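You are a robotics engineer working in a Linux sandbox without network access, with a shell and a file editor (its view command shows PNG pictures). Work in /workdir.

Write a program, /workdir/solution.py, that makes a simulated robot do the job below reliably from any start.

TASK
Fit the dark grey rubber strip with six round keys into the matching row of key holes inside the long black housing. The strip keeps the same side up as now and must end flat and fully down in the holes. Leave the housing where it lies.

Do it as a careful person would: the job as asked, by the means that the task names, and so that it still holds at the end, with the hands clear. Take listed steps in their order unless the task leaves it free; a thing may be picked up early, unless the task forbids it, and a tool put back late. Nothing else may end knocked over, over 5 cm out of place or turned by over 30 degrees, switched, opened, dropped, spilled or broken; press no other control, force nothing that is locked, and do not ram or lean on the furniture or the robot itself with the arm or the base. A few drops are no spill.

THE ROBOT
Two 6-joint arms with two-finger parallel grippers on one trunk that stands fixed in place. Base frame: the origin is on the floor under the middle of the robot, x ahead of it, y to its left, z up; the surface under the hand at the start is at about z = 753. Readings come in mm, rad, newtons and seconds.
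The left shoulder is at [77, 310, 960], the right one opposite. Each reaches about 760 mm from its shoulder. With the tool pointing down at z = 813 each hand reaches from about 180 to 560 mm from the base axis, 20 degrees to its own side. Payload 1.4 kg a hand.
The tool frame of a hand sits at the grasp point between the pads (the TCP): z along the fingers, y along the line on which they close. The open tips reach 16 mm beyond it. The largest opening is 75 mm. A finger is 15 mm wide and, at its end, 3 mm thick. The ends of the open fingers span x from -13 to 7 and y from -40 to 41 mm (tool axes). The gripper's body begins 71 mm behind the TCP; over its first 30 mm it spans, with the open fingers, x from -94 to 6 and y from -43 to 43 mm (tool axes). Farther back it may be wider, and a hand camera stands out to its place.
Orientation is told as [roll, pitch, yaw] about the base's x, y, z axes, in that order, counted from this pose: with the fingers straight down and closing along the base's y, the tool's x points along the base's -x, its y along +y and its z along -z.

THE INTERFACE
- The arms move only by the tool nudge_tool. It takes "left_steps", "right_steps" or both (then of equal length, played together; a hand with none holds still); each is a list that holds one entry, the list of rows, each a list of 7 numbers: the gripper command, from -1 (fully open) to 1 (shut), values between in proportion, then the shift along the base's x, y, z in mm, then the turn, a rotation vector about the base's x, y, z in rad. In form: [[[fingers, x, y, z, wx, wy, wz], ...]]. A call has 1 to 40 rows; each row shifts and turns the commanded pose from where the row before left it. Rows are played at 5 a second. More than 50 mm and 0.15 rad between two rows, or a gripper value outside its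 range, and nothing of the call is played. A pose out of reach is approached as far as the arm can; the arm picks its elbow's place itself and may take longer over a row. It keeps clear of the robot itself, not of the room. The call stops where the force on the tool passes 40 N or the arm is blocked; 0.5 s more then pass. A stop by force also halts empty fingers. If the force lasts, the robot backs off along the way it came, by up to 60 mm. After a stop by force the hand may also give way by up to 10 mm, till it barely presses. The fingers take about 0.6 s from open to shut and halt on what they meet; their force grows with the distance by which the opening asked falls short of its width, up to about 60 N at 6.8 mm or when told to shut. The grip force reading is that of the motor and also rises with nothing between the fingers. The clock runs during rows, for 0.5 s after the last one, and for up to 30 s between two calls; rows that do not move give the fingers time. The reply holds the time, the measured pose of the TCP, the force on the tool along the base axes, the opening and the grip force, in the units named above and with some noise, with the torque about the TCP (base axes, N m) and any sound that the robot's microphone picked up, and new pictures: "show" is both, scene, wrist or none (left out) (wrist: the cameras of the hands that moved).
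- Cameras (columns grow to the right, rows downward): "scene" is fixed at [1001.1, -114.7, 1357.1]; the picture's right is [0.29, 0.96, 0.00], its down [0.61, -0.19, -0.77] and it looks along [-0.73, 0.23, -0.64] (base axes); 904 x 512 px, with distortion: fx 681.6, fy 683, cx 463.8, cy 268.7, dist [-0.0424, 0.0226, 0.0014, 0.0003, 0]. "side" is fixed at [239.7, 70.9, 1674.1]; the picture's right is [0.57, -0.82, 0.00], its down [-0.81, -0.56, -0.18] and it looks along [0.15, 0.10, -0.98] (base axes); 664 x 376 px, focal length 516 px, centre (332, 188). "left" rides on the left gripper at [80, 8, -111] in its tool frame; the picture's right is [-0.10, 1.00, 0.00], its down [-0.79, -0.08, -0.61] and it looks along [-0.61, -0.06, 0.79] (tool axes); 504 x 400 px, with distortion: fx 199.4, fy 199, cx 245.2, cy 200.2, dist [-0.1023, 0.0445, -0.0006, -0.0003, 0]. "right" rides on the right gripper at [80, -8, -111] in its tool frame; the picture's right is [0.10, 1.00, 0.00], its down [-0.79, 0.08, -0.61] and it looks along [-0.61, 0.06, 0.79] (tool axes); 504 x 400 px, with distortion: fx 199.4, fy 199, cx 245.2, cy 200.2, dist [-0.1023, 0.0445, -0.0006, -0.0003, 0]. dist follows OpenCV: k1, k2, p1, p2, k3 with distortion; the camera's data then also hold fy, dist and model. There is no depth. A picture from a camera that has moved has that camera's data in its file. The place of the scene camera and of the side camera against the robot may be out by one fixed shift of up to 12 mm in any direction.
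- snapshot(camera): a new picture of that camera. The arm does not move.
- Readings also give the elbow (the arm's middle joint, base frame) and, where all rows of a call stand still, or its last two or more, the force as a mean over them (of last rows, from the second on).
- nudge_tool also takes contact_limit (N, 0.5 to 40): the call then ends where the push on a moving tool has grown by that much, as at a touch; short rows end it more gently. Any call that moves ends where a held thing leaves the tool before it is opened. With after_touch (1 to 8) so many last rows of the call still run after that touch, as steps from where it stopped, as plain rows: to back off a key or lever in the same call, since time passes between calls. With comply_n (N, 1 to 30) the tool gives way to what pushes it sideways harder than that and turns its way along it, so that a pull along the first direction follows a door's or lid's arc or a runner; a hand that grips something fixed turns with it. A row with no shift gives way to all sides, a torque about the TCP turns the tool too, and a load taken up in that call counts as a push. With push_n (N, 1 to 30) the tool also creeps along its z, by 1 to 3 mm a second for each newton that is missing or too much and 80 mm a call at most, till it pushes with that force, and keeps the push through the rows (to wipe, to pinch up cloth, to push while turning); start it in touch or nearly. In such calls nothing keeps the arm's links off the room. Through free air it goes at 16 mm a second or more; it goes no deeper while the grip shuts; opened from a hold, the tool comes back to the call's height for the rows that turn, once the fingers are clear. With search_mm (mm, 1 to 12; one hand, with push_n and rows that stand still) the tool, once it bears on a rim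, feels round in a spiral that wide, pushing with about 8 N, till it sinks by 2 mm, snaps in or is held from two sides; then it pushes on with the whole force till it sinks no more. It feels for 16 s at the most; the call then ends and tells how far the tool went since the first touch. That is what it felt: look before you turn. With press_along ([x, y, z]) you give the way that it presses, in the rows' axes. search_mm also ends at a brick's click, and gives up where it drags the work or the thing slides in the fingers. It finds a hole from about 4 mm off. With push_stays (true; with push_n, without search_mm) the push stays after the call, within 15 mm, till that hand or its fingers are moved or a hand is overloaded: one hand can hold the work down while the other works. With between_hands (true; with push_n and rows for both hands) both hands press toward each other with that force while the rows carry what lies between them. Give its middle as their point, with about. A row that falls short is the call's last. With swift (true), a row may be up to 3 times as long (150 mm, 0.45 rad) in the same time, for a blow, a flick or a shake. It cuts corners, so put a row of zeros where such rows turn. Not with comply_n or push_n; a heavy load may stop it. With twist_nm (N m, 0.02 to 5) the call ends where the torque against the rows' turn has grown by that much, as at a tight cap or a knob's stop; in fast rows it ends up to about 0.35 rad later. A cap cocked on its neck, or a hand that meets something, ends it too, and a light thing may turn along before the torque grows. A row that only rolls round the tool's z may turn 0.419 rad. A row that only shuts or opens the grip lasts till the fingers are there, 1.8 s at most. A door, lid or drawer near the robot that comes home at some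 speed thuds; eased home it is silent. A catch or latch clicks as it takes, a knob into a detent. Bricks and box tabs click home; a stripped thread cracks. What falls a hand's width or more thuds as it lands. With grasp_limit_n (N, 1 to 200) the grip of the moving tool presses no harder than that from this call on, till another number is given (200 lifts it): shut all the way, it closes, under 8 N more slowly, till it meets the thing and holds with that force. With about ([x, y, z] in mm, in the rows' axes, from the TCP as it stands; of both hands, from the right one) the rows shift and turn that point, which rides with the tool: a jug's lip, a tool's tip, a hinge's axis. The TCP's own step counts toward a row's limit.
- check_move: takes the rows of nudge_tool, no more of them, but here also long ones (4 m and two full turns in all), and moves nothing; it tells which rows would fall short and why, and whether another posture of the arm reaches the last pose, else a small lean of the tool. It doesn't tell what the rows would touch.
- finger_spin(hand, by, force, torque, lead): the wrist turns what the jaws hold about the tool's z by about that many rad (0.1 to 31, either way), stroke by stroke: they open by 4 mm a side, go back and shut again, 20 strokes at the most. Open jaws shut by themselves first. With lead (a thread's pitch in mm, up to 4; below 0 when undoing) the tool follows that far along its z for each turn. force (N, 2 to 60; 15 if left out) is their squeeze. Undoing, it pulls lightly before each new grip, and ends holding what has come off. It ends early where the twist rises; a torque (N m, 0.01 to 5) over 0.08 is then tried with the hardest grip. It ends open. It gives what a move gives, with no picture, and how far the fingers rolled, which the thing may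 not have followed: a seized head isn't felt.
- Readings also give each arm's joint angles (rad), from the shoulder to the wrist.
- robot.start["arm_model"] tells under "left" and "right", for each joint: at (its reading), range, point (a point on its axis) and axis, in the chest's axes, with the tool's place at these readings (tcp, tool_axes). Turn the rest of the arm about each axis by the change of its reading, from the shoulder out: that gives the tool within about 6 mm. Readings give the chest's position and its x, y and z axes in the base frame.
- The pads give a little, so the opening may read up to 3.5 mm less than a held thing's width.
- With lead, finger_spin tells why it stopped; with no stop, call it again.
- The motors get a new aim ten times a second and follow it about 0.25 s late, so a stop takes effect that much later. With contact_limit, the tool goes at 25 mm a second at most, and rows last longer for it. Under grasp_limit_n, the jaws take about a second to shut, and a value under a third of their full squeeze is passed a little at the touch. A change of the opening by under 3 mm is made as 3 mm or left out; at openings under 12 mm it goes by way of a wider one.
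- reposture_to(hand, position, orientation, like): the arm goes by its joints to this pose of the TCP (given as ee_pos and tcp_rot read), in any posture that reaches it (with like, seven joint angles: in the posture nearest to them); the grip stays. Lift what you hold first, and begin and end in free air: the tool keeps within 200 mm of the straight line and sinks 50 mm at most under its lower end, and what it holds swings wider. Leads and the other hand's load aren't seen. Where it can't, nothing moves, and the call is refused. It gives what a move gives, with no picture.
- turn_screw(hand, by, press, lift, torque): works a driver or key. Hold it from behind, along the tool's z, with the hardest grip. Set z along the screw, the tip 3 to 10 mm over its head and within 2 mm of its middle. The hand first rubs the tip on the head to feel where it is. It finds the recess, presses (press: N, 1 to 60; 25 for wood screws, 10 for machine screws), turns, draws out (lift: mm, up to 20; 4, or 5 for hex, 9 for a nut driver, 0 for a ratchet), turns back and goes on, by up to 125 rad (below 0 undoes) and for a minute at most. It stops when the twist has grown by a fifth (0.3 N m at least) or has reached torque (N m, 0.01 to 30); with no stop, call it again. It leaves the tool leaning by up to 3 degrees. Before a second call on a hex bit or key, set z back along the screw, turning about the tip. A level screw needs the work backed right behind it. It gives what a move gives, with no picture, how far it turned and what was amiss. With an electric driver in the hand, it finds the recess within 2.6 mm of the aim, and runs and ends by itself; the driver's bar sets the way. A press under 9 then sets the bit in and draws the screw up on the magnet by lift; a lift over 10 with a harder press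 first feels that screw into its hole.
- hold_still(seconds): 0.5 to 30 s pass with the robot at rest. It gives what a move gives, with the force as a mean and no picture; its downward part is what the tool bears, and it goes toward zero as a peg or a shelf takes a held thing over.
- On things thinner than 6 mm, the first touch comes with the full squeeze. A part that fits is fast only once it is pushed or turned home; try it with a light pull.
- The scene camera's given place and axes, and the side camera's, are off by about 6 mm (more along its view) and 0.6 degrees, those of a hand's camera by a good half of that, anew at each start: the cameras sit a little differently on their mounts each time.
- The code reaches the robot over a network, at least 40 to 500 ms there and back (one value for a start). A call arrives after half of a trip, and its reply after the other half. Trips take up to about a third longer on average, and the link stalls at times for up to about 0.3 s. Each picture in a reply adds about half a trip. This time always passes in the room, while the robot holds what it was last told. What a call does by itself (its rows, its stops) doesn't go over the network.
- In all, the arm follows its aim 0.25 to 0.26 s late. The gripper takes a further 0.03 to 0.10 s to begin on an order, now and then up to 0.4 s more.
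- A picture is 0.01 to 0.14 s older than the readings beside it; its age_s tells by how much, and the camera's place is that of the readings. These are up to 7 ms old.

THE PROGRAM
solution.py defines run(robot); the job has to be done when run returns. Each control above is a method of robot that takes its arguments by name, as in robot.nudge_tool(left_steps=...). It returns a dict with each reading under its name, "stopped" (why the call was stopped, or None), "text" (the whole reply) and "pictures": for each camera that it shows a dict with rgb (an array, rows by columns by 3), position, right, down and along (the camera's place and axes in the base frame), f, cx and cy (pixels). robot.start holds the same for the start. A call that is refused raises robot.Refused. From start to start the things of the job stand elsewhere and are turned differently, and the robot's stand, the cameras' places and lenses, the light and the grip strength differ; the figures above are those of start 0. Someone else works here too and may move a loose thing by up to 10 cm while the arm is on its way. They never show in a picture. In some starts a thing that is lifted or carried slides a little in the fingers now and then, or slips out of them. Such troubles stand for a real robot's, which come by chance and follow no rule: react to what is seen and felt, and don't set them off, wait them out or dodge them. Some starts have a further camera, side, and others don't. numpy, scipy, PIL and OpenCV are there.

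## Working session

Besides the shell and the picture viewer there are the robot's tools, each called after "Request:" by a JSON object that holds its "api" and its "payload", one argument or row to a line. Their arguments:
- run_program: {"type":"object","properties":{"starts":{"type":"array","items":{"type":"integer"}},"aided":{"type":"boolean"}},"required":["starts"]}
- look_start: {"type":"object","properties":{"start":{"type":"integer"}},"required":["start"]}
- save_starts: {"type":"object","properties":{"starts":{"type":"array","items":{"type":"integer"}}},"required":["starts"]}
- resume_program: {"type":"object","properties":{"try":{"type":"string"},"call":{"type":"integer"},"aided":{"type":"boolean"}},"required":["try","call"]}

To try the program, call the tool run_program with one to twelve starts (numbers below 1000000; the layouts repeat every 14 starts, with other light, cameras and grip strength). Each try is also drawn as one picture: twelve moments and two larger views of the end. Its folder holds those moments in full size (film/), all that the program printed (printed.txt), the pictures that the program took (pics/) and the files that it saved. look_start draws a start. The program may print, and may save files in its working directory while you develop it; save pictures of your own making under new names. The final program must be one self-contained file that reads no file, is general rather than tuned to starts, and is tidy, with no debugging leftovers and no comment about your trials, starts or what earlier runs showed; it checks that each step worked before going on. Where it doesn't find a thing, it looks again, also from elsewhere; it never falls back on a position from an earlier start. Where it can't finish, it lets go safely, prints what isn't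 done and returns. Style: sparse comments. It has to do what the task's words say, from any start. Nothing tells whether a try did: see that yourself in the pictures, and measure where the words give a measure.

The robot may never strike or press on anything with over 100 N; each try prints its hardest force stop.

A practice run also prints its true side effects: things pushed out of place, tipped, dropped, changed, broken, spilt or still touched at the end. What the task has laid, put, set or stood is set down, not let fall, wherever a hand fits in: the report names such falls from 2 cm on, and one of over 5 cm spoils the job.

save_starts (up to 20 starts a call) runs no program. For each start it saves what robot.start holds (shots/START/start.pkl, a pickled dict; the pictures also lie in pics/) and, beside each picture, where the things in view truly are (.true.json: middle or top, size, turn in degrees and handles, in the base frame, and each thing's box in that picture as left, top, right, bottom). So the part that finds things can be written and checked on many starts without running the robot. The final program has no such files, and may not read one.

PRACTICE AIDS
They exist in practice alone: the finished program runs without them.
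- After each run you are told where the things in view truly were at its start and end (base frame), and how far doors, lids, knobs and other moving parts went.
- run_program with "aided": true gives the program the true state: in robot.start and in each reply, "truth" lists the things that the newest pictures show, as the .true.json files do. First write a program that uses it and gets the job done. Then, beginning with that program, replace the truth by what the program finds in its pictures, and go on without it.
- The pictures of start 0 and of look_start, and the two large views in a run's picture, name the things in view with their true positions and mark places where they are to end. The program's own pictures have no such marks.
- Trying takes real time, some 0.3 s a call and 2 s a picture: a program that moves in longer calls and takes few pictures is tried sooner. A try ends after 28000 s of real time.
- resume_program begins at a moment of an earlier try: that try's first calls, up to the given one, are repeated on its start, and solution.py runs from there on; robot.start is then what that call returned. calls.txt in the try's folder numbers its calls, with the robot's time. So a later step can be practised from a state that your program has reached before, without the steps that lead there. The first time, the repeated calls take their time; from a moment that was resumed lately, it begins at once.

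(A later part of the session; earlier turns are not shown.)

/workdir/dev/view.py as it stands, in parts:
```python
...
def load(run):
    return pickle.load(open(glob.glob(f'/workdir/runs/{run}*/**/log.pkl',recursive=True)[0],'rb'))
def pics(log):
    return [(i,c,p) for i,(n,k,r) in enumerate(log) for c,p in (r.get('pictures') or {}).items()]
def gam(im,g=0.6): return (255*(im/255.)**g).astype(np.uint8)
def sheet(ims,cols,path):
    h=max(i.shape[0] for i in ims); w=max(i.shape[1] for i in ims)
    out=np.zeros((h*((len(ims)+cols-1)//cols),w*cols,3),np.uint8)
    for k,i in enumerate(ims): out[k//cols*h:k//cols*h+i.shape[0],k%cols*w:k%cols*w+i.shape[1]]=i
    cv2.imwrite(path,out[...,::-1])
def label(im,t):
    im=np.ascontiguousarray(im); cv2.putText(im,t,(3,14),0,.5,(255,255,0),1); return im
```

View /tmp/a.png

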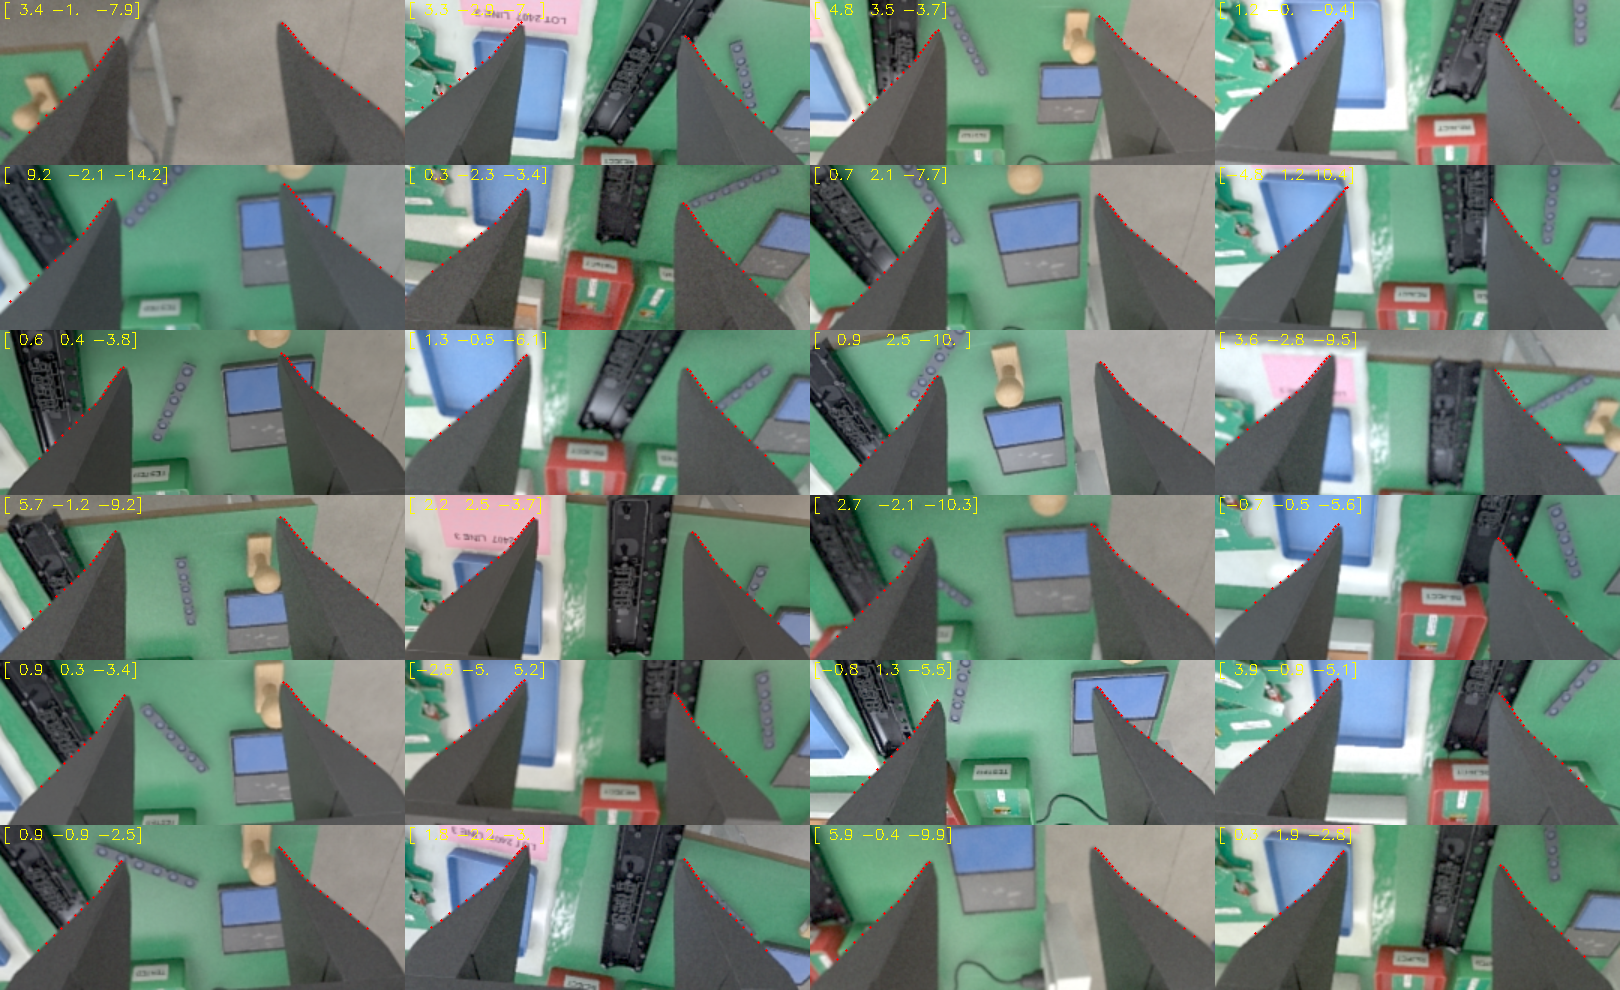

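```bash
cd /workdir; ls; ls dev runs; cat dev/arm.py; cat dev/vis1.py
```

```text
dev
pics
runs
shots
solution.py
start0
dev:
BA.pkl
V.pkl
arm.py
base.py
cam.py
cs.pkl
devtools.py
e1.py
e2.py
e3.py
e4.py
e5.py
e6.py
e7.py
f1.py
fr.py
lib.py
m1.py
m2.py
m3.py
m4.py
m5.py
m6.py
m7.py
reach.py
t1.py
t2.py
view.py
vis0.py
vis1.py

runs:
002_start2
005_start2
006_start2
007_start2
008_start2
009_start11
010_start11
011_start11
011_start13
012_start11
import copy

import cv2
import numpy as np
from scipy import ndimage
from scipy.optimize import least_squares
from scipy.spatial.transform import Rotation

EX, EY, EZ = np.eye(3)
DOWN = np.diag([-1.0, 1.0, -1.0])
norm = np.linalg.norm


class Trouble(Exception):
    pass


def rot(v):
    return cv2.Rodrigues(np.asarray(v, float))[0]


def log(R):
    return Rotation.from_matrix(R).as_rotvec()


def hand_axes(yaw, tilt=0.0, roll=0.0):
    return rot(EZ * yaw) @ rot(EX * roll) @ rot(-EY * tilt) @ DOWN


def heading(R, near=0.0):
    return near + (np.arctan2(R[1, 0], R[0, 0]) - near + np.pi / 2) % np.pi - np.pi / 2


class Arm:
    """One arm. Each joint trails its command by a friction band, which is learnt and allowed for."""
    JOINTS = [0, 1, 3, 4, 5, 6]

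    def __init__(self, robot, side):
        self.robot, self.side = robot, side
        start, j = robot.start, self.JOINTS
        model = start['arm_model'][side]
        chest, origin = np.array(start['chest axes']).T, np.array(start['chest position'])
        self.at, self.limits = np.array(model['at'])[j], np.array(model['range'])[j]
        self.points = np.array(model['point'])[j] @ chest.T + origin
        self.axes = np.array(model['axis'])[j] @ chest.T
        self.axes /= norm(self.axes, axis=1)[:, None]
        self.p0 = chest @ model['tcp'] + origin
        self.R0 = Rotation.from_matrix(chest @ np.array(model['tool_axes']).T).as_matrix()
        self.band = np.array([3.8, 13.0, 9.0, 5.5, 2.5, 6.5]) / 1000
        self.bias, self.way = np.zeros(6), np.zeros(6)
        self.read(start)
        self.grip = 1 - self.opening / 37.5
        self.aim = self.p, self.R

    def fk(self, q):
        R, t, A, P = np.eye(3), np.zeros(3), [], []
        for axis, point, turn in zip(self.axes, self.points, q - self.at):
            A.append(R @ axis)
            P.append(R @ point + t)
            Q = rot(axis * turn)
            t, R = t + R @ (point - Q @ point), R @ Q
        p, A = R @ self.p0 + t, np.array(A)
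        return p, R @ self.R0, np.vstack([np.cross(A, p - np.array(P)).T, A.T])

    def ik(self, p, R, q=None):
        q = self.q if q is None else q
        weight = np.array([1, 1, 1, 200, 200, 200.0])
        for _ in range(40):
            pq, Rq, J = self.fk(q)
            e = np.r_[p - pq, log(R @ Rq.T)] * weight
            if norm(e) < 0.01:
                break
            J = J * weight[:, None]
            dq = J.T @ np.linalg.solve(J @ J.T + 10 * np.eye(6), e)
            q = np.clip(q + dq * min(1, 0.4 / np.abs(dq).max()), *self.limits.T)
        return q, norm(e) < 0.5

    def read(self, reply):
        s = self.side
        self.p = np.array(reply[s + '_ee_pos'], float)
        self.R = Rotation.from_euler('xyz', reply[s + '_tcp_rot']).as_matrix() @ DOWN
        self.opening = reply[s + '_opening']
        self.q = self.ik(self.p, self.R, np.array(reply[s + '_joint angles'])[self.JOINTS])[0]

    def send(self, p, R, step=30.0, rest=0, **options):
        """Takes the command in a straight line to this pose."""
        shift, turn = p - self.aim[0], log(R @ self.aim[1].T)
        n = int(max(1, np.ceil(norm(shift) / step), np.ceil(norm(turn) / min(0.13, step / 150))))
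        grip = float(np.clip(self.grip, -1, 1))
        rows = [[grip, *map(float, shift / n), *map(float, turn / n)]] * n + [[grip] + [0.0] * 6] * rest
        for i in range(0, len(rows), 40):
            reply = self.robot.nudge_tool(**{self.side + '_steps': [rows[i:i + 40]]}, **options)
            self.read(reply)
            if reply['stopped']:
                self.aim = self.p, self.R
                return False
        self.aim = p, R
        return True

    def move(self, p, R, step=30.0, free=True, **options):
        """Moves the tool itself to this pose, as the readings go."""
        goal, ok = self.ik(p, R)
        if not ok:
            raise Trouble('a pose is out of reach')
        last = min(1.0, 15 / max(norm(p - self.p), 200 * norm(log(R @ self.R.T)), 1e-6))
        near = self.ik(p + (self.p - p) * last, rot(log(self.R @ R.T) * last) @ R, goal)[0]
        way = np.where(np.abs(goal - near) > [0.0005, 0.001, 0.001, 0.002, 0.0015, 0.003], np.sign(goal - near), 0)
        before = self.q
        lag = self.ik(*self.aim)[0] - self.q
        lead = np.where(way != 0, self.bias + way * self.band, np.clip(lag, self.bias - self.band, self.bias + self.band))
        done = self.send(*self.fk(np.clip(goal + lead, *self.limits.T))[:2], step, **options)
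        if done and free:
            miss = np.clip(goal - self.q, -0.01, 0.01) * (way != 0)
            turned = way * self.way < 0
            self.band = np.clip(self.band + np.where(turned, 0.3 * way * miss, 0), 0.001, 0.03)
            self.bias = self.bias + np.where(turned, 0.3, 0.5) * miss
            self.way = np.where(way != 0, way, self.way)
        return done

    def settle(self, p, R, tolerance=0.6, tries=4, **options):
        for _ in range(tries):
            self.move(p, R, **options)
            if norm(p - self.p) < tolerance and norm(log(R @ self.R.T)) < tolerance / 80:
                break

    def fingers(self, opening, rest=3, **options):
        self.grip = 1 - opening / 37.5
        return self.send(*self.aim, rest=rest, **options)

KEYS = np.array([-55.6, -33.2, -11.4, 11.4, 33.2, 55.6])
class Cam:
    def __init__(s, pic):
        s.rgb = pic['rgb']; s.p = np.array(pic['position'], float)
        u,_,v = np.linalg.svd(np.array([pic['right'], pic['down'], pic['along']], float).T); s.R = u@v
        s.f = np.array([pic['f'], pic.get('fy', pic['f'])]); s.c = np.array([pic['cx'], pic['cy']])
        s.d = np.array(pic.get('dist', [0]*5), float)
        im = s.rgb.astype(np.float32)
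        s.grey = np.sqrt(im.mean(2) + 4)
        s.green = (im[..., 1] - (im[..., 0] + im[..., 2]) / 2) / np.sqrt(im.mean(2) + 10)
    def project(s, X):
        Y = (np.asarray(X, float) - s.p) @ s.R
        z = np.maximum(Y[..., 2], 1e-3); x = Y[..., 0]/z; y = Y[..., 1]/z
        r = x*x + y*y; k1,k2,p1,p2,k3 = s.d
        g = 1 + r*(k1 + r*(k2 + r*k3))
        return np.stack([x*g + 2*p1*x*y + p2*(r+2*x*x), y*g + p1*(r+2*y*y) + 2*p2*x*y], -1)*s.f + s.c
    def rectify(s, img, o, ex, ey, xs, ys):
        X = o + xs[None,:,None]*ex + ys[:,None,None]*ey
        uv = s.project(X).astype(np.float32)
        return cv2.remap(img, uv[...,0], uv[...,1], cv2.INTER_CUBIC, borderMode=cv2.BORDER_REPLICATE)

def radial(r, v, size, px, blur):
    n = int(size / px); a = np.arange(-n, n + 1) * px
    return cv2.GaussianBlur(np.interp(np.hypot(*np.meshgrid(a, a)), r, v).astype(np.float32), (0, 0), blur / px)
SHAPE = {'key': ('grey', [0, 2.6, 4.0, 4.9, 5.3], [1, 1, -1, -1, 0], 6.3),
         'hole': ('green', [0, 5.3, 5.7], [1, 1, 0], 8.0),
         'post': ('grey', [0, .9, 1.2, 2.4, 2.7], [0, 0, 1, 1, 0], 3.8)}
def response(c, kind, o, ex, ey, hx, hy, px):
    ch, r, v, size = SHAPE[kind]
    T = radial(r, v, size, px, 0.7); n = len(T) // 2
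    xs = np.arange(-int(hx / px) - n, int(hx / px) + n + 1) * px; ys = np.arange(-int(hy / px) - n, int(hy / px) + n + 1) * px
    return cv2.matchTemplate(c.rectify(getattr(c, ch), o, ex, ey, xs, ys), T, cv2.TM_CCOEFF_NORMED), xs[n:-n], ys[n:-n]
def spot(c, kind, o, R, reach=2.5):
    m, xs, ys = response(c, kind, o, R[:, 0], R[:, 1], reach, reach, 0.25)
    j, i = np.unravel_index(m.argmax(), m.shape)
    if not (0 < i < len(xs) - 1 and 0 < j < len(ys) - 1): return None, 0
    dx = (m[j, i+1] - m[j, i-1]) / (2 * (2*m[j, i] - m[j, i+1] - m[j, i-1]) + 1e-9)
    dy = (m[j+1, i] - m[j-1, i]) / (2 * (2*m[j, i] - m[j+1, i] - m[j-1, i]) + 1e-9)
    return c.project(o + R[:, 0] * (xs[i] + dx * .25) + R[:, 1] * (ys[j] + dy * .25)), m[j, i]
def find_row(c, kind, o, half=110, floor=0.5, B=np.eye(3), hy=110):
    m, xs, ys = response(c, kind, o, B[:, 0], B[:, 1], half, hy, 0.7)
    j, i = np.nonzero((m == ndimage.maximum_filter(m, 13)) & (m > floor))
    k = np.argsort(-m[j, i])[:60]; j, i = j[k], i[k]
    P = np.c_[xs[i], ys[j]]; w = m[j, i]; best = (0, None)
    for a in range(len(P)):
        for b in range(a):
            d = P[b] - P[a]; l = np.linalg.norm(d)
            for u in range(6):
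                for v in range(u + 3, 6):
                    sc = l / (KEYS[v] - KEYS[u])
                    if abs(sc - 1) > .15: continue
                    Q = P[a] + np.outer(KEYS - KEYS[u], d / l * sc)
                    D = np.linalg.norm(Q[:, None] - P[None], axis=2)
                    s = (w[D.argmin(1)] * np.clip(1.2 - D.min(1) / 4, 0, 1)).sum()
                    if s > best[0]: best = (s, Q, P[D.argmin(1)], D.min(1) < 3)
    if best[0] < 2: return None
    s, Q, P, ok = best
    X = o + P @ B[:, :2].T
    d = Q[-1] - Q[0]
    yaw = np.arctan2(d[1], d[0])
    return s, o + B[:, :2] @ Q.mean(0), B @ rot(EZ * yaw), [(KEYS[k] * EX, c.project(X[k])) for k in range(6) if ok[k]]
def pnp(c, obs, p, R, up=EZ, sig=0.05):
    X = np.array([o[0] for o in obs]); uv = np.array([o[1] for o in obs])
    def res(x):
        Q = rot(x[3:]) @ R
        return np.r_[(c.project(X @ Q.T + p + x[:3]) - uv).ravel() / 0.2, (Q[:, 2] - up) / sig]
    s = least_squares(res, np.zeros(6), loss='soft_l1', x_scale=[1, 1, 1, .01, .01, .01])
    return p + s.x[:3], rot(s.x[3:]) @ R, s.fun[:-3].reshape(-1, 2) * 0.2
STRIP = [('key', k * EX) for k in KEYS]
POSTS = [(-68.8, 0.2, 6.2), (-23.2, -7.4, 6.2), (-23.2, 7.0, 6.2), (23.2, -7.4, 6.2), (23.2, 7.0, 6.2), (68.8, 0.2, 6.2)]
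HOLES = [('hole', k * EX) for k in KEYS] + [('post', np.array(p)) for p in POSTS]
def refine(c, model, p, R, up=EZ, sig=0.05):
    for reach in (3, 1.5):
        obs = []
        for kind, X in model:
            uv, q = spot(c, kind, p + R @ X, R, reach)
            if q > 0.6: obs.append((X, uv, q))
        if len(obs) < 3: return None
        p, R, e = pnp(c, obs, p, R, up, sig)
    return p, R, obs, e
def locate(c, kind, o, up=EZ, sig=0.05):
    f = find_row(c, kind, np.array(o, float))
    if f is None: return None
    p, R, e = pnp(c, f[3], f[1], f[2], up, 0.02)
    return refine(c, STRIP if kind == 'key' else HOLES, p, R, up, sig)

def inhand(c, A, g):
    B = A.R @ g[1]
    f = find_row(c, 'key', A.p + A.R @ g[0], 75, 0.45, B, 14)
    if f is None: return None
    p, R, e = pnp(c, f[3], f[1], f[2], B[:, 2], 0.02)
    if R[:, 0] @ B[:, 0] < 0: R = R @ rot(EZ * np.pi)
    return refine(c, STRIP, p, R, B[:, 2], 0.05)
```

```bash
cd /workdir/dev; cat devtools.py view.py cam.py e5.py f1.py; nproc; free -g
```

```text
import pickle
np.set_printoptions(precision=2, suppress=True, linewidth=220)
LOG = []; TXT = []
def say(*a): TXT.append(f'[{len(LOG)-1}] ' + ' '.join(str(np.round(x, 2)) if isinstance(x, (float, np.floating)) else str(x) for x in a))
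def eul(R): return np.degrees(Rotation.from_matrix(R).as_euler('xyz'))
def true(name):
    for n, k, r in LOG[::-1]:
        for t in r.get('truth') or []:
            if t['name'] == name: return t
class Spy:
    def __init__(s, robot):
        s.r = robot; s.start = robot.start; s.Refused = robot.Refused; LOG.clear(); TXT.clear(); LOG.append(('start', {}, dict(robot.start)))
    def __getattr__(s, name):
        def f(**kw):
            r = getattr(s.r, name)(**kw); LOG.append((name, kw, dict(r)))
            if r.get('stopped'): say('STOPPED', r['stopped'][:150])
            for line in r['text'].split('\n'):
                if any(w in line for w in ('short', 'sound', 'heard', 'thud', 'click', 'reach')): say('TEXT', line[:200])
            return r
        return f
_run = run
def run(robot):
    try: _run(Spy(robot))
    finally:
        pickle.dump(LOG, open('log.pkl', 'wb')); open('log.txt', 'w').write('\n'.join(TXT) + '\n')
import pickle,sys,cv2,numpy as np,glob
def load(run):
    return pickle.load(open(glob.glob(f'/workdir/runs/{run}*/**/log.pkl',recursive=True)[0],'rb'))
def pics(log):
    return [(i,c,p) for i,(n,k,r) in enumerate(log) for c,p in (r.get('pictures') or {}).items()]
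def gam(im,g=0.6): return (255*(im/255.)**g).astype(np.uint8)
def sheet(ims,cols,path):
    h=max(i.shape[0] for i in ims); w=max(i.shape[1] for i in ims)
    out=np.zeros((h*((len(ims)+cols-1)//cols),w*cols,3),np.uint8)
    for k,i in enumerate(ims): out[k//cols*h:k//cols*h+i.shape[0],k%cols*w:k%cols*w+i.shape[1]]=i
    cv2.imwrite(path,out[...,::-1])
def label(im,t):
    im=np.ascontiguousarray(im); cv2.putText(im,t,(3,14),0,.5,(255,255,0),1); return im
import numpy as np, cv2, pickle, json, glob
from base import rotv
class Cam:
    def __init__(s, pic):
        s.rgb = pic['rgb']; s.p = np.array(pic['position'], float)
        u,_,v = np.linalg.svd(np.array([pic['right'], pic['down'], pic['along']], float).T); s.R = u@v
        s.f = np.array([pic['f'], pic.get('fy', pic['f'])]); s.c = np.array([pic['cx'], pic['cy']])
        s.d = np.array(pic.get('dist', [0]*5), float)
    def project(s, X):
        Y = (np.asarray(X, float) - s.p) @ s.R
        z = np.maximum(Y[..., 2], 1e-3); x = Y[..., 0]/z; y = Y[..., 1]/z
        r = x*x + y*y; k1,k2,p1,p2,k3 = s.d
        g = 1 + r*(k1 + r*(k2 + r*k3))
        return np.stack([x*g + 2*p1*x*y + p2*(r+2*x*x), y*g + p1*(r+2*y*y) + 2*p2*x*y], -1)*s.f + s.c
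    def rays(s, uv):
        K = np.array([[s.f[0],0,s.c[0]],[0,s.f[1],s.c[1]],[0,0,1]])
        n = cv2.undistortPointsIter(np.asarray(uv,float).reshape(-1,1,2), K, s.d, None, None, (3,30,1e-9)).reshape(-1,2)
        return np.c_[n, np.ones(len(n))] @ s.R.T
    def onplane(s, uv, z):
        r = s.rays(uv); return s.p + r*((z - s.p[2])/r[:,2])[:,None]
    def rectify(s, o, ex, ey, xs, ys, img=None):
        X = o + xs[None,:,None]*ex + ys[:,None,None]*ey
        uv = s.project(X).astype(np.float32)
        return cv2.remap(s.rgb if img is None else img, uv[...,0], uv[...,1], cv2.INTER_CUBIC)
def shot(s):
    d = pickle.load(open(f'/workdir/shots/{s}/start.pkl','rb')); T = {}
    for f in glob.glob(f'/workdir/shots/{s}/pics/*.true.json'):
        for t in json.load(open(f))['things']: T.setdefault(t['name'], t)
    return d, T
def axes(yaw): return np.array([np.cos(yaw),np.sin(yaw),0]), np.array([-np.sin(yaw),np.cos(yaw),0])

def snap(robot, cam): return Cam(robot.snapshot(camera=cam)['pictures'][cam])
def touch(A, p, R, depth=25, step=2, lag=3.5):
    for k in range(1, int(depth / step) + 1):
        goal = p - EZ * step * k
        if k <= 2: A.move(goal, R, free=k < 2)
        else: A.send(A.aim[0] - EZ * step, A.aim[1])
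        say('  down', A.p - goal, A.p[2])
        if A.p[2] - goal[2] > lag: return True
def go(A, p, R, n=3, **kw):
    for i in range(n):
        A.move(p, R, **kw); say('  miss', A.p - p, np.degrees(log(A.R @ R.T)))
        if norm(A.p - p) < .6: break
def pick(robot, A, s, sy, tilt, lift, roll=0):
    A.grip = 0.15
    go(A, s + [0, 0, 100], hand_axes(sy, tilt), 1)
    f = locate(snap(robot, A.side), 'key', s + 5 * EZ); say('strip', f[0], eul(f[1]))
    Q = hand_axes(heading(f[1]), tilt, roll); tip = np.array([7 if tilt > .1 else 0, 0, 16])
    go(A, f[0] + 20 * EZ - Q @ tip, Q)
    f = locate(snap(robot, A.side), 'key', s + 5 * EZ); say('strip', f[0], eul(f[1]))
    p = f[0] + 5 * EZ - Q @ tip
    go(A, p, Q, 1); touch(A, p, Q, 40)
    z = A.p[2]
    f = locate(snap(robot, A.side), 'key', s + 5 * EZ); say('at touch', f[0], eul(f[1]), A.R.T @ (f[0] - A.p))
    go(A, np.r_[p[:2], z + lift], Q, 4)
    f = locate(snap(robot, A.side), 'key', s + 5 * EZ); say('lifted', f[0], eul(f[1]), A.R.T @ (f[0] - A.p))
    g = (A.R.T @ (f[0] - A.p), A.R.T @ f[1])
    A.fingers(0, rest=8, grasp_limit_n=10); say('opening', A.opening, A.p[2] - z)
    go(A, A.p + 45 * EZ, Q, 1, step=10)
    return g
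def run(robot):
    S = true('silicone key strip'); s = np.array(S['centre']); sy = np.radians((S['yaw'] + 90) % 180 - 90)
    H = true('key holes'); h = np.array(H['top']); hy = np.radians((H['yaw'] + 90) % 180 - 90)
    A, B = Arm(robot, 'left'), Arm(robot, 'right')
    B.move(np.array([300, -300, 960.]), hand_axes(0))
    tilt = 0.17
    g = pick(robot, A, s, sy, tilt, 4.5)
    Q = hand_axes(hy, tilt)
    go(A, np.r_[h[:2] + [0, 25], 830], Q, 1, step=20)
    for k, (dy, dz) in enumerate([(25, 35), (-22, 35), (-22, 35), (0, 35), (0, 22), (0, 18)]):
        c = snap(robot, A.side)
        s = inhand(c, A, g)
        g = (A.R.T @ (s[0] - A.p), A.R.T @ s[1]); say('held', g[0], eul(DOWN @ g[1]), len(s[2]), s[3].std())
        f = locate(c, 'hole', h + 10 * EZ) if k == 0 else refine(c, HOLES, *F[:2])
        if f:
            say('holes', f[0], eul(f[1]), len(f[2]), f[3].std())
            if len(f[2]) > 7: F = f
        if k == 0 and abs(eul(F[1])[2] - H['yaw']) > 90:
            F = refine(c, HOLES, F[0], F[1] @ rot(EZ * np.pi))
        say('rel', F[1].T @ (s[0] - F[0]), eul(F[1].T @ s[1]), true('silicone key strip'))
        x = s[1][:, 0] * np.sign(s[1][:, 0] @ F[1][:, 0])
        Q = rot(np.cross(x, F[1][:, 0])) @ A.R
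        p = F[0] + F[1] @ [0, dy, dz] - Q @ g[0]
        go(A, p, Q)
    c = snap(robot, A.side); snap(robot, 'scene')
    touch(A, p, Q, 30, 1.5, 6)
    c = snap(robot, A.side); snap(robot, 'scene'); say(true('silicone key strip'))
from lib import *; from view import *
from cam import shot
np.set_printoptions(precision=2,suppress=True,linewidth=200)
def outline(par):
    zt,t0,zk,t1,t2=par
    z=np.r_[np.linspace(zt-2,zk+2,9),np.linspace(zk-2,-40,9)]
    return np.interp(z,[-40,zk,zt],[t2,t1,t0]),z,zt,t0
def marks(par,w):
    t,z,zt,t0=outline(par); P=[];N=[]
    for s in(-1,1):
        P+=[np.c_[z*0+6.5,s*(w/2+t),z],np.tile([[6.5,s*(w/2+t0*.6),zt]],(1,1))]; N+=[np.tile([0,s,.3],(len(z),1)),np.tile([[0,0,1.]],(1,1))]
    return np.vstack(P),np.vstack(N)
def samp(img,uv):
    sh=uv.shape[:-1]; uv=uv.reshape(-1,2)
    return np.stack([ndimage.map_coordinates(img[...,k],[uv[:,1],uv[:,0]],order=1,mode='nearest') for k in range(3)],-1).reshape(*sh,3)
def coarse(c,p,R,w,par):
    P,N=marks(par,w); img=cv2.GaussianBlur(np.sqrt(c.rgb.astype(np.float32)),(0,0),.7)
    g=np.stack(np.meshgrid(np.arange(-10,11,1.5),np.arange(-10,10.1,.75),np.arange(-14,15,2)),-1).reshape(-1,1,3)
    a=samp(img,c.project(p+(P+g-N*1.3)@R.T)); b=samp(img,c.project(p+(P+g+N*1.3)@R.T))
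    own=np.median(a,1,keepdims=True)
    sc=(np.minimum(norm(a-b,axis=-1),2.5)-np.minimum(norm(a-own,axis=-1),2.5)); sc[:,[18,37]]*=3
    return g[sc.sum(1).argmax(),0],img
def edges(c,img,p,R,w,par,off):
    P,N=marks(par,w); s=np.arange(-2.5,2.51,.1)
    v=samp(img,c.project(p+(P[:,None]+off+N[:,None]*s[:,None])@R.T))
    d=norm(v[:,8:]-v[:,:-8],axis=-1); k=d.argmax(1); ok=(k>0)&(k<d.shape[1]-1)&(d.max(1)>.4)
    uv=c.project(p+(P+off+N*s[4:-4][k][:,None])@R.T)
    r=np.array([np.linalg.inv(c.R)[0]]*0)
    return P+off+N*s[4:-4][k][:,None],ok
def resid(cp,P,N,E):
    Q=cp+(E-cp)*((P[:,0]-cp[0])/(E[:,0]-cp[0]))[:,None]
    return ((Q-P)*N).sum(1)
if __name__=='__main__':
    par=np.array([17,1.8,-11,6.6,19.]); D=[]
    for s in range(40):
        d,T=shot(s)
        for side in('left','right'):
            c=Cam(d['pictures'][side]); p=np.array(d[side+'_ee_pos']); R=Rotation.from_euler('xyz',d[side+'_tcp_rot']).as_matrix()@DOWN
            off,img=coarse(c,p,R,75,par); D.append([c,img,p,R,75,off])
    for it in range(4):
        Es=[edges(c,img,p,R,w,par,off) for c,img,p,R,w,off in D]
        allr=[]
        for d,(E,ok) in zip(D,Es):
            c,img,p,R,w,off=d; cp=R.T@(c.p-p); P,N=marks(par,w); W=np.ones(38); W[[18,37]]=2
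            s=least_squares(lambda x:np.r_[(W*resid(cp,P+x,N,E))[ok]/.2,x/5],off,loss='cauchy'); d[5]=s.x
            allr.append(np.where(ok,resid(cp,P+s.x,N,E),np.nan))
        m=np.nanmedian(allr,0); t,z,zt,t0=outline(par); mm=(m[:18]+m[19:37])/2
        O=np.array([d[5] for d in D]); print(par,'off',np.median(O,0),O.std(0),'mad',np.nanmedian(np.abs(allr))); 
        if it==3: print(z,'\n',m[:19],'\n',m[19:])
        s=least_squares(lambda x:np.r_[np.interp(z,[-40,x[2],x[0]],[x[4],x[3],x[1]])-t-mm,x[0]-zt-(m[18]+m[37])/2],par); par=s.x
    print(np.median(O[::2],0),np.median(O[1::2],0))
    ims=[]
    for c,img,p,R,w,off in D[:24]:
        im=cv2.resize(gam(c.rgb[155:265,110:380]),None,fx=1.5,fy=1.5)
        for u in c.project(p+(marks(par,w)[0]+off)@R.T): cv2.circle(im,(int((u[0]-110+.5)*1.5),int((u[1]-155+.5)*1.5)),1,(255,0,0),-1)
        ims.append(label(im,str(off.round(1))))
    sheet(ims,4,'/tmp/a.png')
2
               total        used        free      shared  buff/cache   available
Mem:               3           0           3           0           0           3
Swap:              0           0           0
```

View /workdir/start0/pics/000_scene.png

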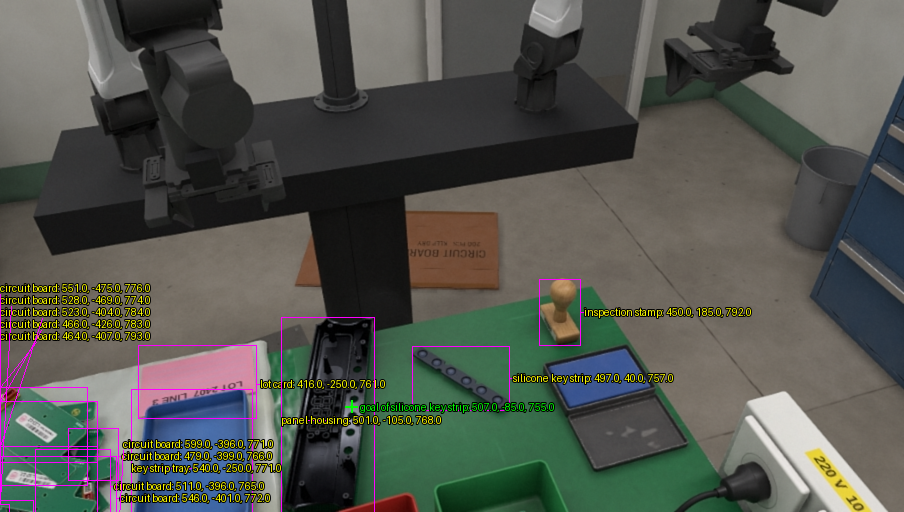

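```bash
cd /workdir/dev; cat ../runs/010_start11/log.txt 2>/dev/null | cut -c1-260 | tail -40; ls ../runs/010_start11; cat ../shots/0/pics/000_scene.true.json | head -c 2500; python -c "
from view import *
L=load('010')
P=pics(L); print([(i,c) for i,c,p in P])
ims=[label(gam(p['rgb']),str(i)) for i,c,p in P if c=='left'][-6:]
sheet(ims,3,'/tmp/a.png')
"
```

```text
[31]   miss [ 1.33 -0.14  0.49] [-0.11 -0.25 -0.26]
[32] held [ 5.8  -0.79  9.65] [ 0.15 10.8  -0.5 ] 6 0.14
[32] holes [410.84  -0.43 767.23] [-2.93 -0.92 -2.77] 8 0.28
[32] rel [ 1.72 23.76 35.86] [ 3.07 -0.48 -0.23] {'name': 'silicone key strip', 'centre': [422.0, 35.0, 791.0], 'size': [131.0, 16.0, 9.0], 'yaw': 0.0, 'tilt': 2, 'foot_top_z': [786.0, 797.0]}
[33]   miss [-1.13  0.1   0.38] [-0.06 -0.2  -0.44]
[34]   miss [0.37 0.6  0.18] [ 0.05 -0.09 -0.19]
[35]   miss [-0.03  0.1  -0.02] [ 0.05 -0.09 -0.19]
[36] held [ 6.36 -0.88  9.21] [ 0.15 10.81 -0.49] 6 0.13
[36] holes [412.36  -0.79 764.79] [-1.79 -0.75 -2.61] 8 0.22
[36] rel [ -2.33 -21.06  38.19] [ 1.98 -0.23 -0.35] {'name': 'silicone key strip', 'centre': [418.0, -10.0, 792.0], 'size': [131.0, 16.0, 9.0], 'yaw': 0.0, 'tilt': 2, 'foot_top_z': [787.0, 798.0]}
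[37]   miss [-1.56  0.62 -0.86] [ 0.07  0.16 -0.05]
[38]   miss [ 0.34 -0.58 -0.26] [-0.11 -0.01 -0.02]
[39]   miss [-0.16 -0.08  1.04] [0.06 0.16 0.13]
[40] held [ 6.4  -0.52  9.57] [ 0.16 10.78 -0.47] 6 0.14
[40] holes [413.18   0.28 765.46] [-2.19 -0.61 -2.41] 8 0.24
[40] rel [ -1.08 -23.07  34.85] [ 2.44 -0.   -0.05] {'name': 'silicone key strip', 'centre': [420.0, -12.0, 789.0], 'size': [131.0, 16.0, 9.0], 'yaw': 0.0, 'tilt': 2, 'foot_top_z': [785.0, 794.0]}
[41]   miss [-2.76  0.7  -3.08] [ 0.52  0.38 -0.35]
[42]   miss [ 0.44 -1.3   0.22] [ 0.1  -0.24 -0.03]
[43]   miss [ 0.34 -1.    0.02] [-0.17 -0.17 -0.09]
[44] held [ 5.79 -0.45  9.5 ] [ 0.17 10.83 -0.4 ] 6 0.15
[44] rel [ 1.   -0.94 35.15] [ 2.27 -0.13 -0.02] {'name': 'silicone key strip', 'centre': [422.0, 9.0, 789.0], 'size': [131.0, 16.0, 9.0], 'yaw': 0.0, 'tilt': 2, 'foot_top_z': [784.0, 794.0]}
[45]   miss [ 1.42 -0.88  1.59] [-0.22  0.05  0.05]
[46]   miss [ 1.72 -0.98  1.69] [-0.23 -0.24  0.05]
[47]   miss [ 1.22 -0.08  0.49] [-0.12 -0.07  0.08]
[48] held [ 6.37 -0.62  9.71] [ 0.16 10.75 -0.47] 6 0.13
[48] rel [ 0.71 -0.23 22.15] [ 2.16 -0.16  0.  ] {'name': 'silicone key strip', 'centre': [422.0, 10.0, 776.0], 'size': [131.0, 16.0, 9.0], 'yaw': 0.0, 'tilt': 2, 'foot_top_z': [772.0, 781.0]}
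[49]   miss [-1.87  0.2  -0.32] [ 0.12  0.18 -0.09]
[50]   miss [-0.87  0.9  -1.92] [0.01 0.25 0.01]
[51]   miss [ 1.33 -1.2   1.68] [-0.29 -0.26  0.06]
[54]   down [-0.97  0.9  -2.72] 790.0
[55]   down [-0.97 -0.   -1.42] 789.8
[56]   down [-0.47  0.7  -0.72] 789.0
[57]   down [-0.97  0.3  -0.62] 787.6
[58]   down [ 0.23 -0.1   0.88] 787.6
[59]   down [ 1.13 -0.1   1.98] 787.2
[60]   down [ 1.03 -0.2   3.38] 787.1
[61]   down [ 1.03 -0.5   4.88] 787.1
[62]   down [ 0.93 -0.5   5.98] 786.7
[63]   down [ 1.13 -0.3   7.48] 786.7
[65] {'name': 'silicone key strip', 'centre': [423.0, 10.0, 766.0], 'size': [131.0, 16.0, 9.0], 'yaw': 0.0, 'tilt': 2, 'foot_top_z': [761.0, 771.0]}
calls.txt
film
film.png
log.pkl
log.txt
pics
printed.txt
solution.py
{"time_s": 0.0, "things": [{"name": "silicone key strip", "centre": [497.0, 40.0, 757.0], "size": [131.0, 16.0, 9.0], "yaw": 34.0, "tilt": 0, "foot_top_z": [753.0, 762.0], "box": [412, 346, 509, 410]}, {"name": "key holes", "top": [507.0, -85.0, 755.0], "size": [133.0, 18.0], "yaw": -15.0}, {"name": "lot card", "centre": [416.0, -250.0, 761.0], "size": [127.0, 76.0, 2.0], "yaw": -90.0, "tilt": 0, "foot_top_z": [760.0, 762.0], "box": [138, 345, 256, 418]}, {"name": "panel housing", "centre": [501.0, -105.0, 768.0], "size": [264.0, 70.0, 30.0], "yaw": -15.0, "tilt": 0, "foot_top_z": [753.0, 783.0], "box": [281, 317, 374, 523]}, {"name": "key strip tray", "centre": [540.0, -250.0, 771.0], "size": [105.0, 160.0, 22.0], "yaw": -92.0, "tilt": 0, "foot_top_z": [760.0, 782.0], "box": [131, 389, 252, 543]}, {"name": "circuit board", "centre": [464.0, -407.0, 793.0], "size": [148.0, 59.0, 11.0], "yaw": -135.0, "tilt": 7, "foot_top_z": [778.0, 808.0], "box": [-14, 387, 87, 485]}, {"name": "circuit board", "centre": [479.0, -399.0, 766.0], "size":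 [148.0, 59.0, 11.0], "yaw": -105.0, "tilt": 5, "foot_top_z": [758.0, 773.0], "box": [68, 428, 118, 480]}, {"name": "circuit board", "centre": [466.0, -426.0, 783.0], "size": [148.0, 59.0, 11.0], "yaw": -93.0, "tilt": 166, "foot_top_z": [767.0, 800.0], "box": [-14, 401, 97, 462]}, {"name": "circuit board", "centre": [511.0, -396.0, 765.0], "size": [148.0, 59.0, 11.0], "yaw": -149.0, "tilt": 173, "foot_top_z": [750.0, 780.0], "box": [35, 449, 110, 523]}, {"name": "circuit board", "centre": [523.0, -404.0, 784.0], "size": [148.0, 59.0, 11.0], "yaw": -115.0, "tilt": 6, "foot_top_z": [771.0, 798.0], "box": [-13, 446, 97, 523]}, {"name": "circuit board", "centre": [546.0, -401.0, 772.0], "size": [148.0, 59.0, 11.0], "yaw": 94.0, "tilt": 12, "foot_top_z": [758.0, 785.0], "box": [-2, 456, 116, 536]}, {"name": "circuit board", "centre": [493.0, -449.0, 774.0], "size": [148.0, 59.0, 11.0], "yaw": -126.0, "tilt": 10, "foot_top_z": [761.0, 787.0]}, {"name": "inspection stamp", "centre": [450.0, 185.0, 792.0], "size": [62.0, 32.0, 78.0], "yaw": 0.0, "tilt": 0, "foot_top_z": [753.0, 831.0], "handles": [[450.0, 185.0, 814.0]], "box": [539, 279, 580, 345]}, {"name": "circuit board", "centre": [599.0, -396.0, 771.0], "size": [148.0, 59.0, 11.0], "yaw": -84.0, "tilt": 10, "foot_top_z": [758.0, 785.0], "box": [-13, 518, 119, 541]}, {"name": "circuit board", "centre": [528.0, -469.0, 774.0], "size": [148.0, 59.0, 11.0], "yaw": -139.0, "tilt": 1[(0, 'scene'), (0, 'right'), (0, 'left'), (0, 'side'), (3, 'left'), (7, 'left'), (19, 'left'), (24, 'left'), (28, 'left'), (32, 'left'), (36, 'left'), (40, 'left'), (44, 'left'), (48, 'left'), (52, 'left'), (53, 'scene'), (64, 'left'), (65, 'scene')]
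```

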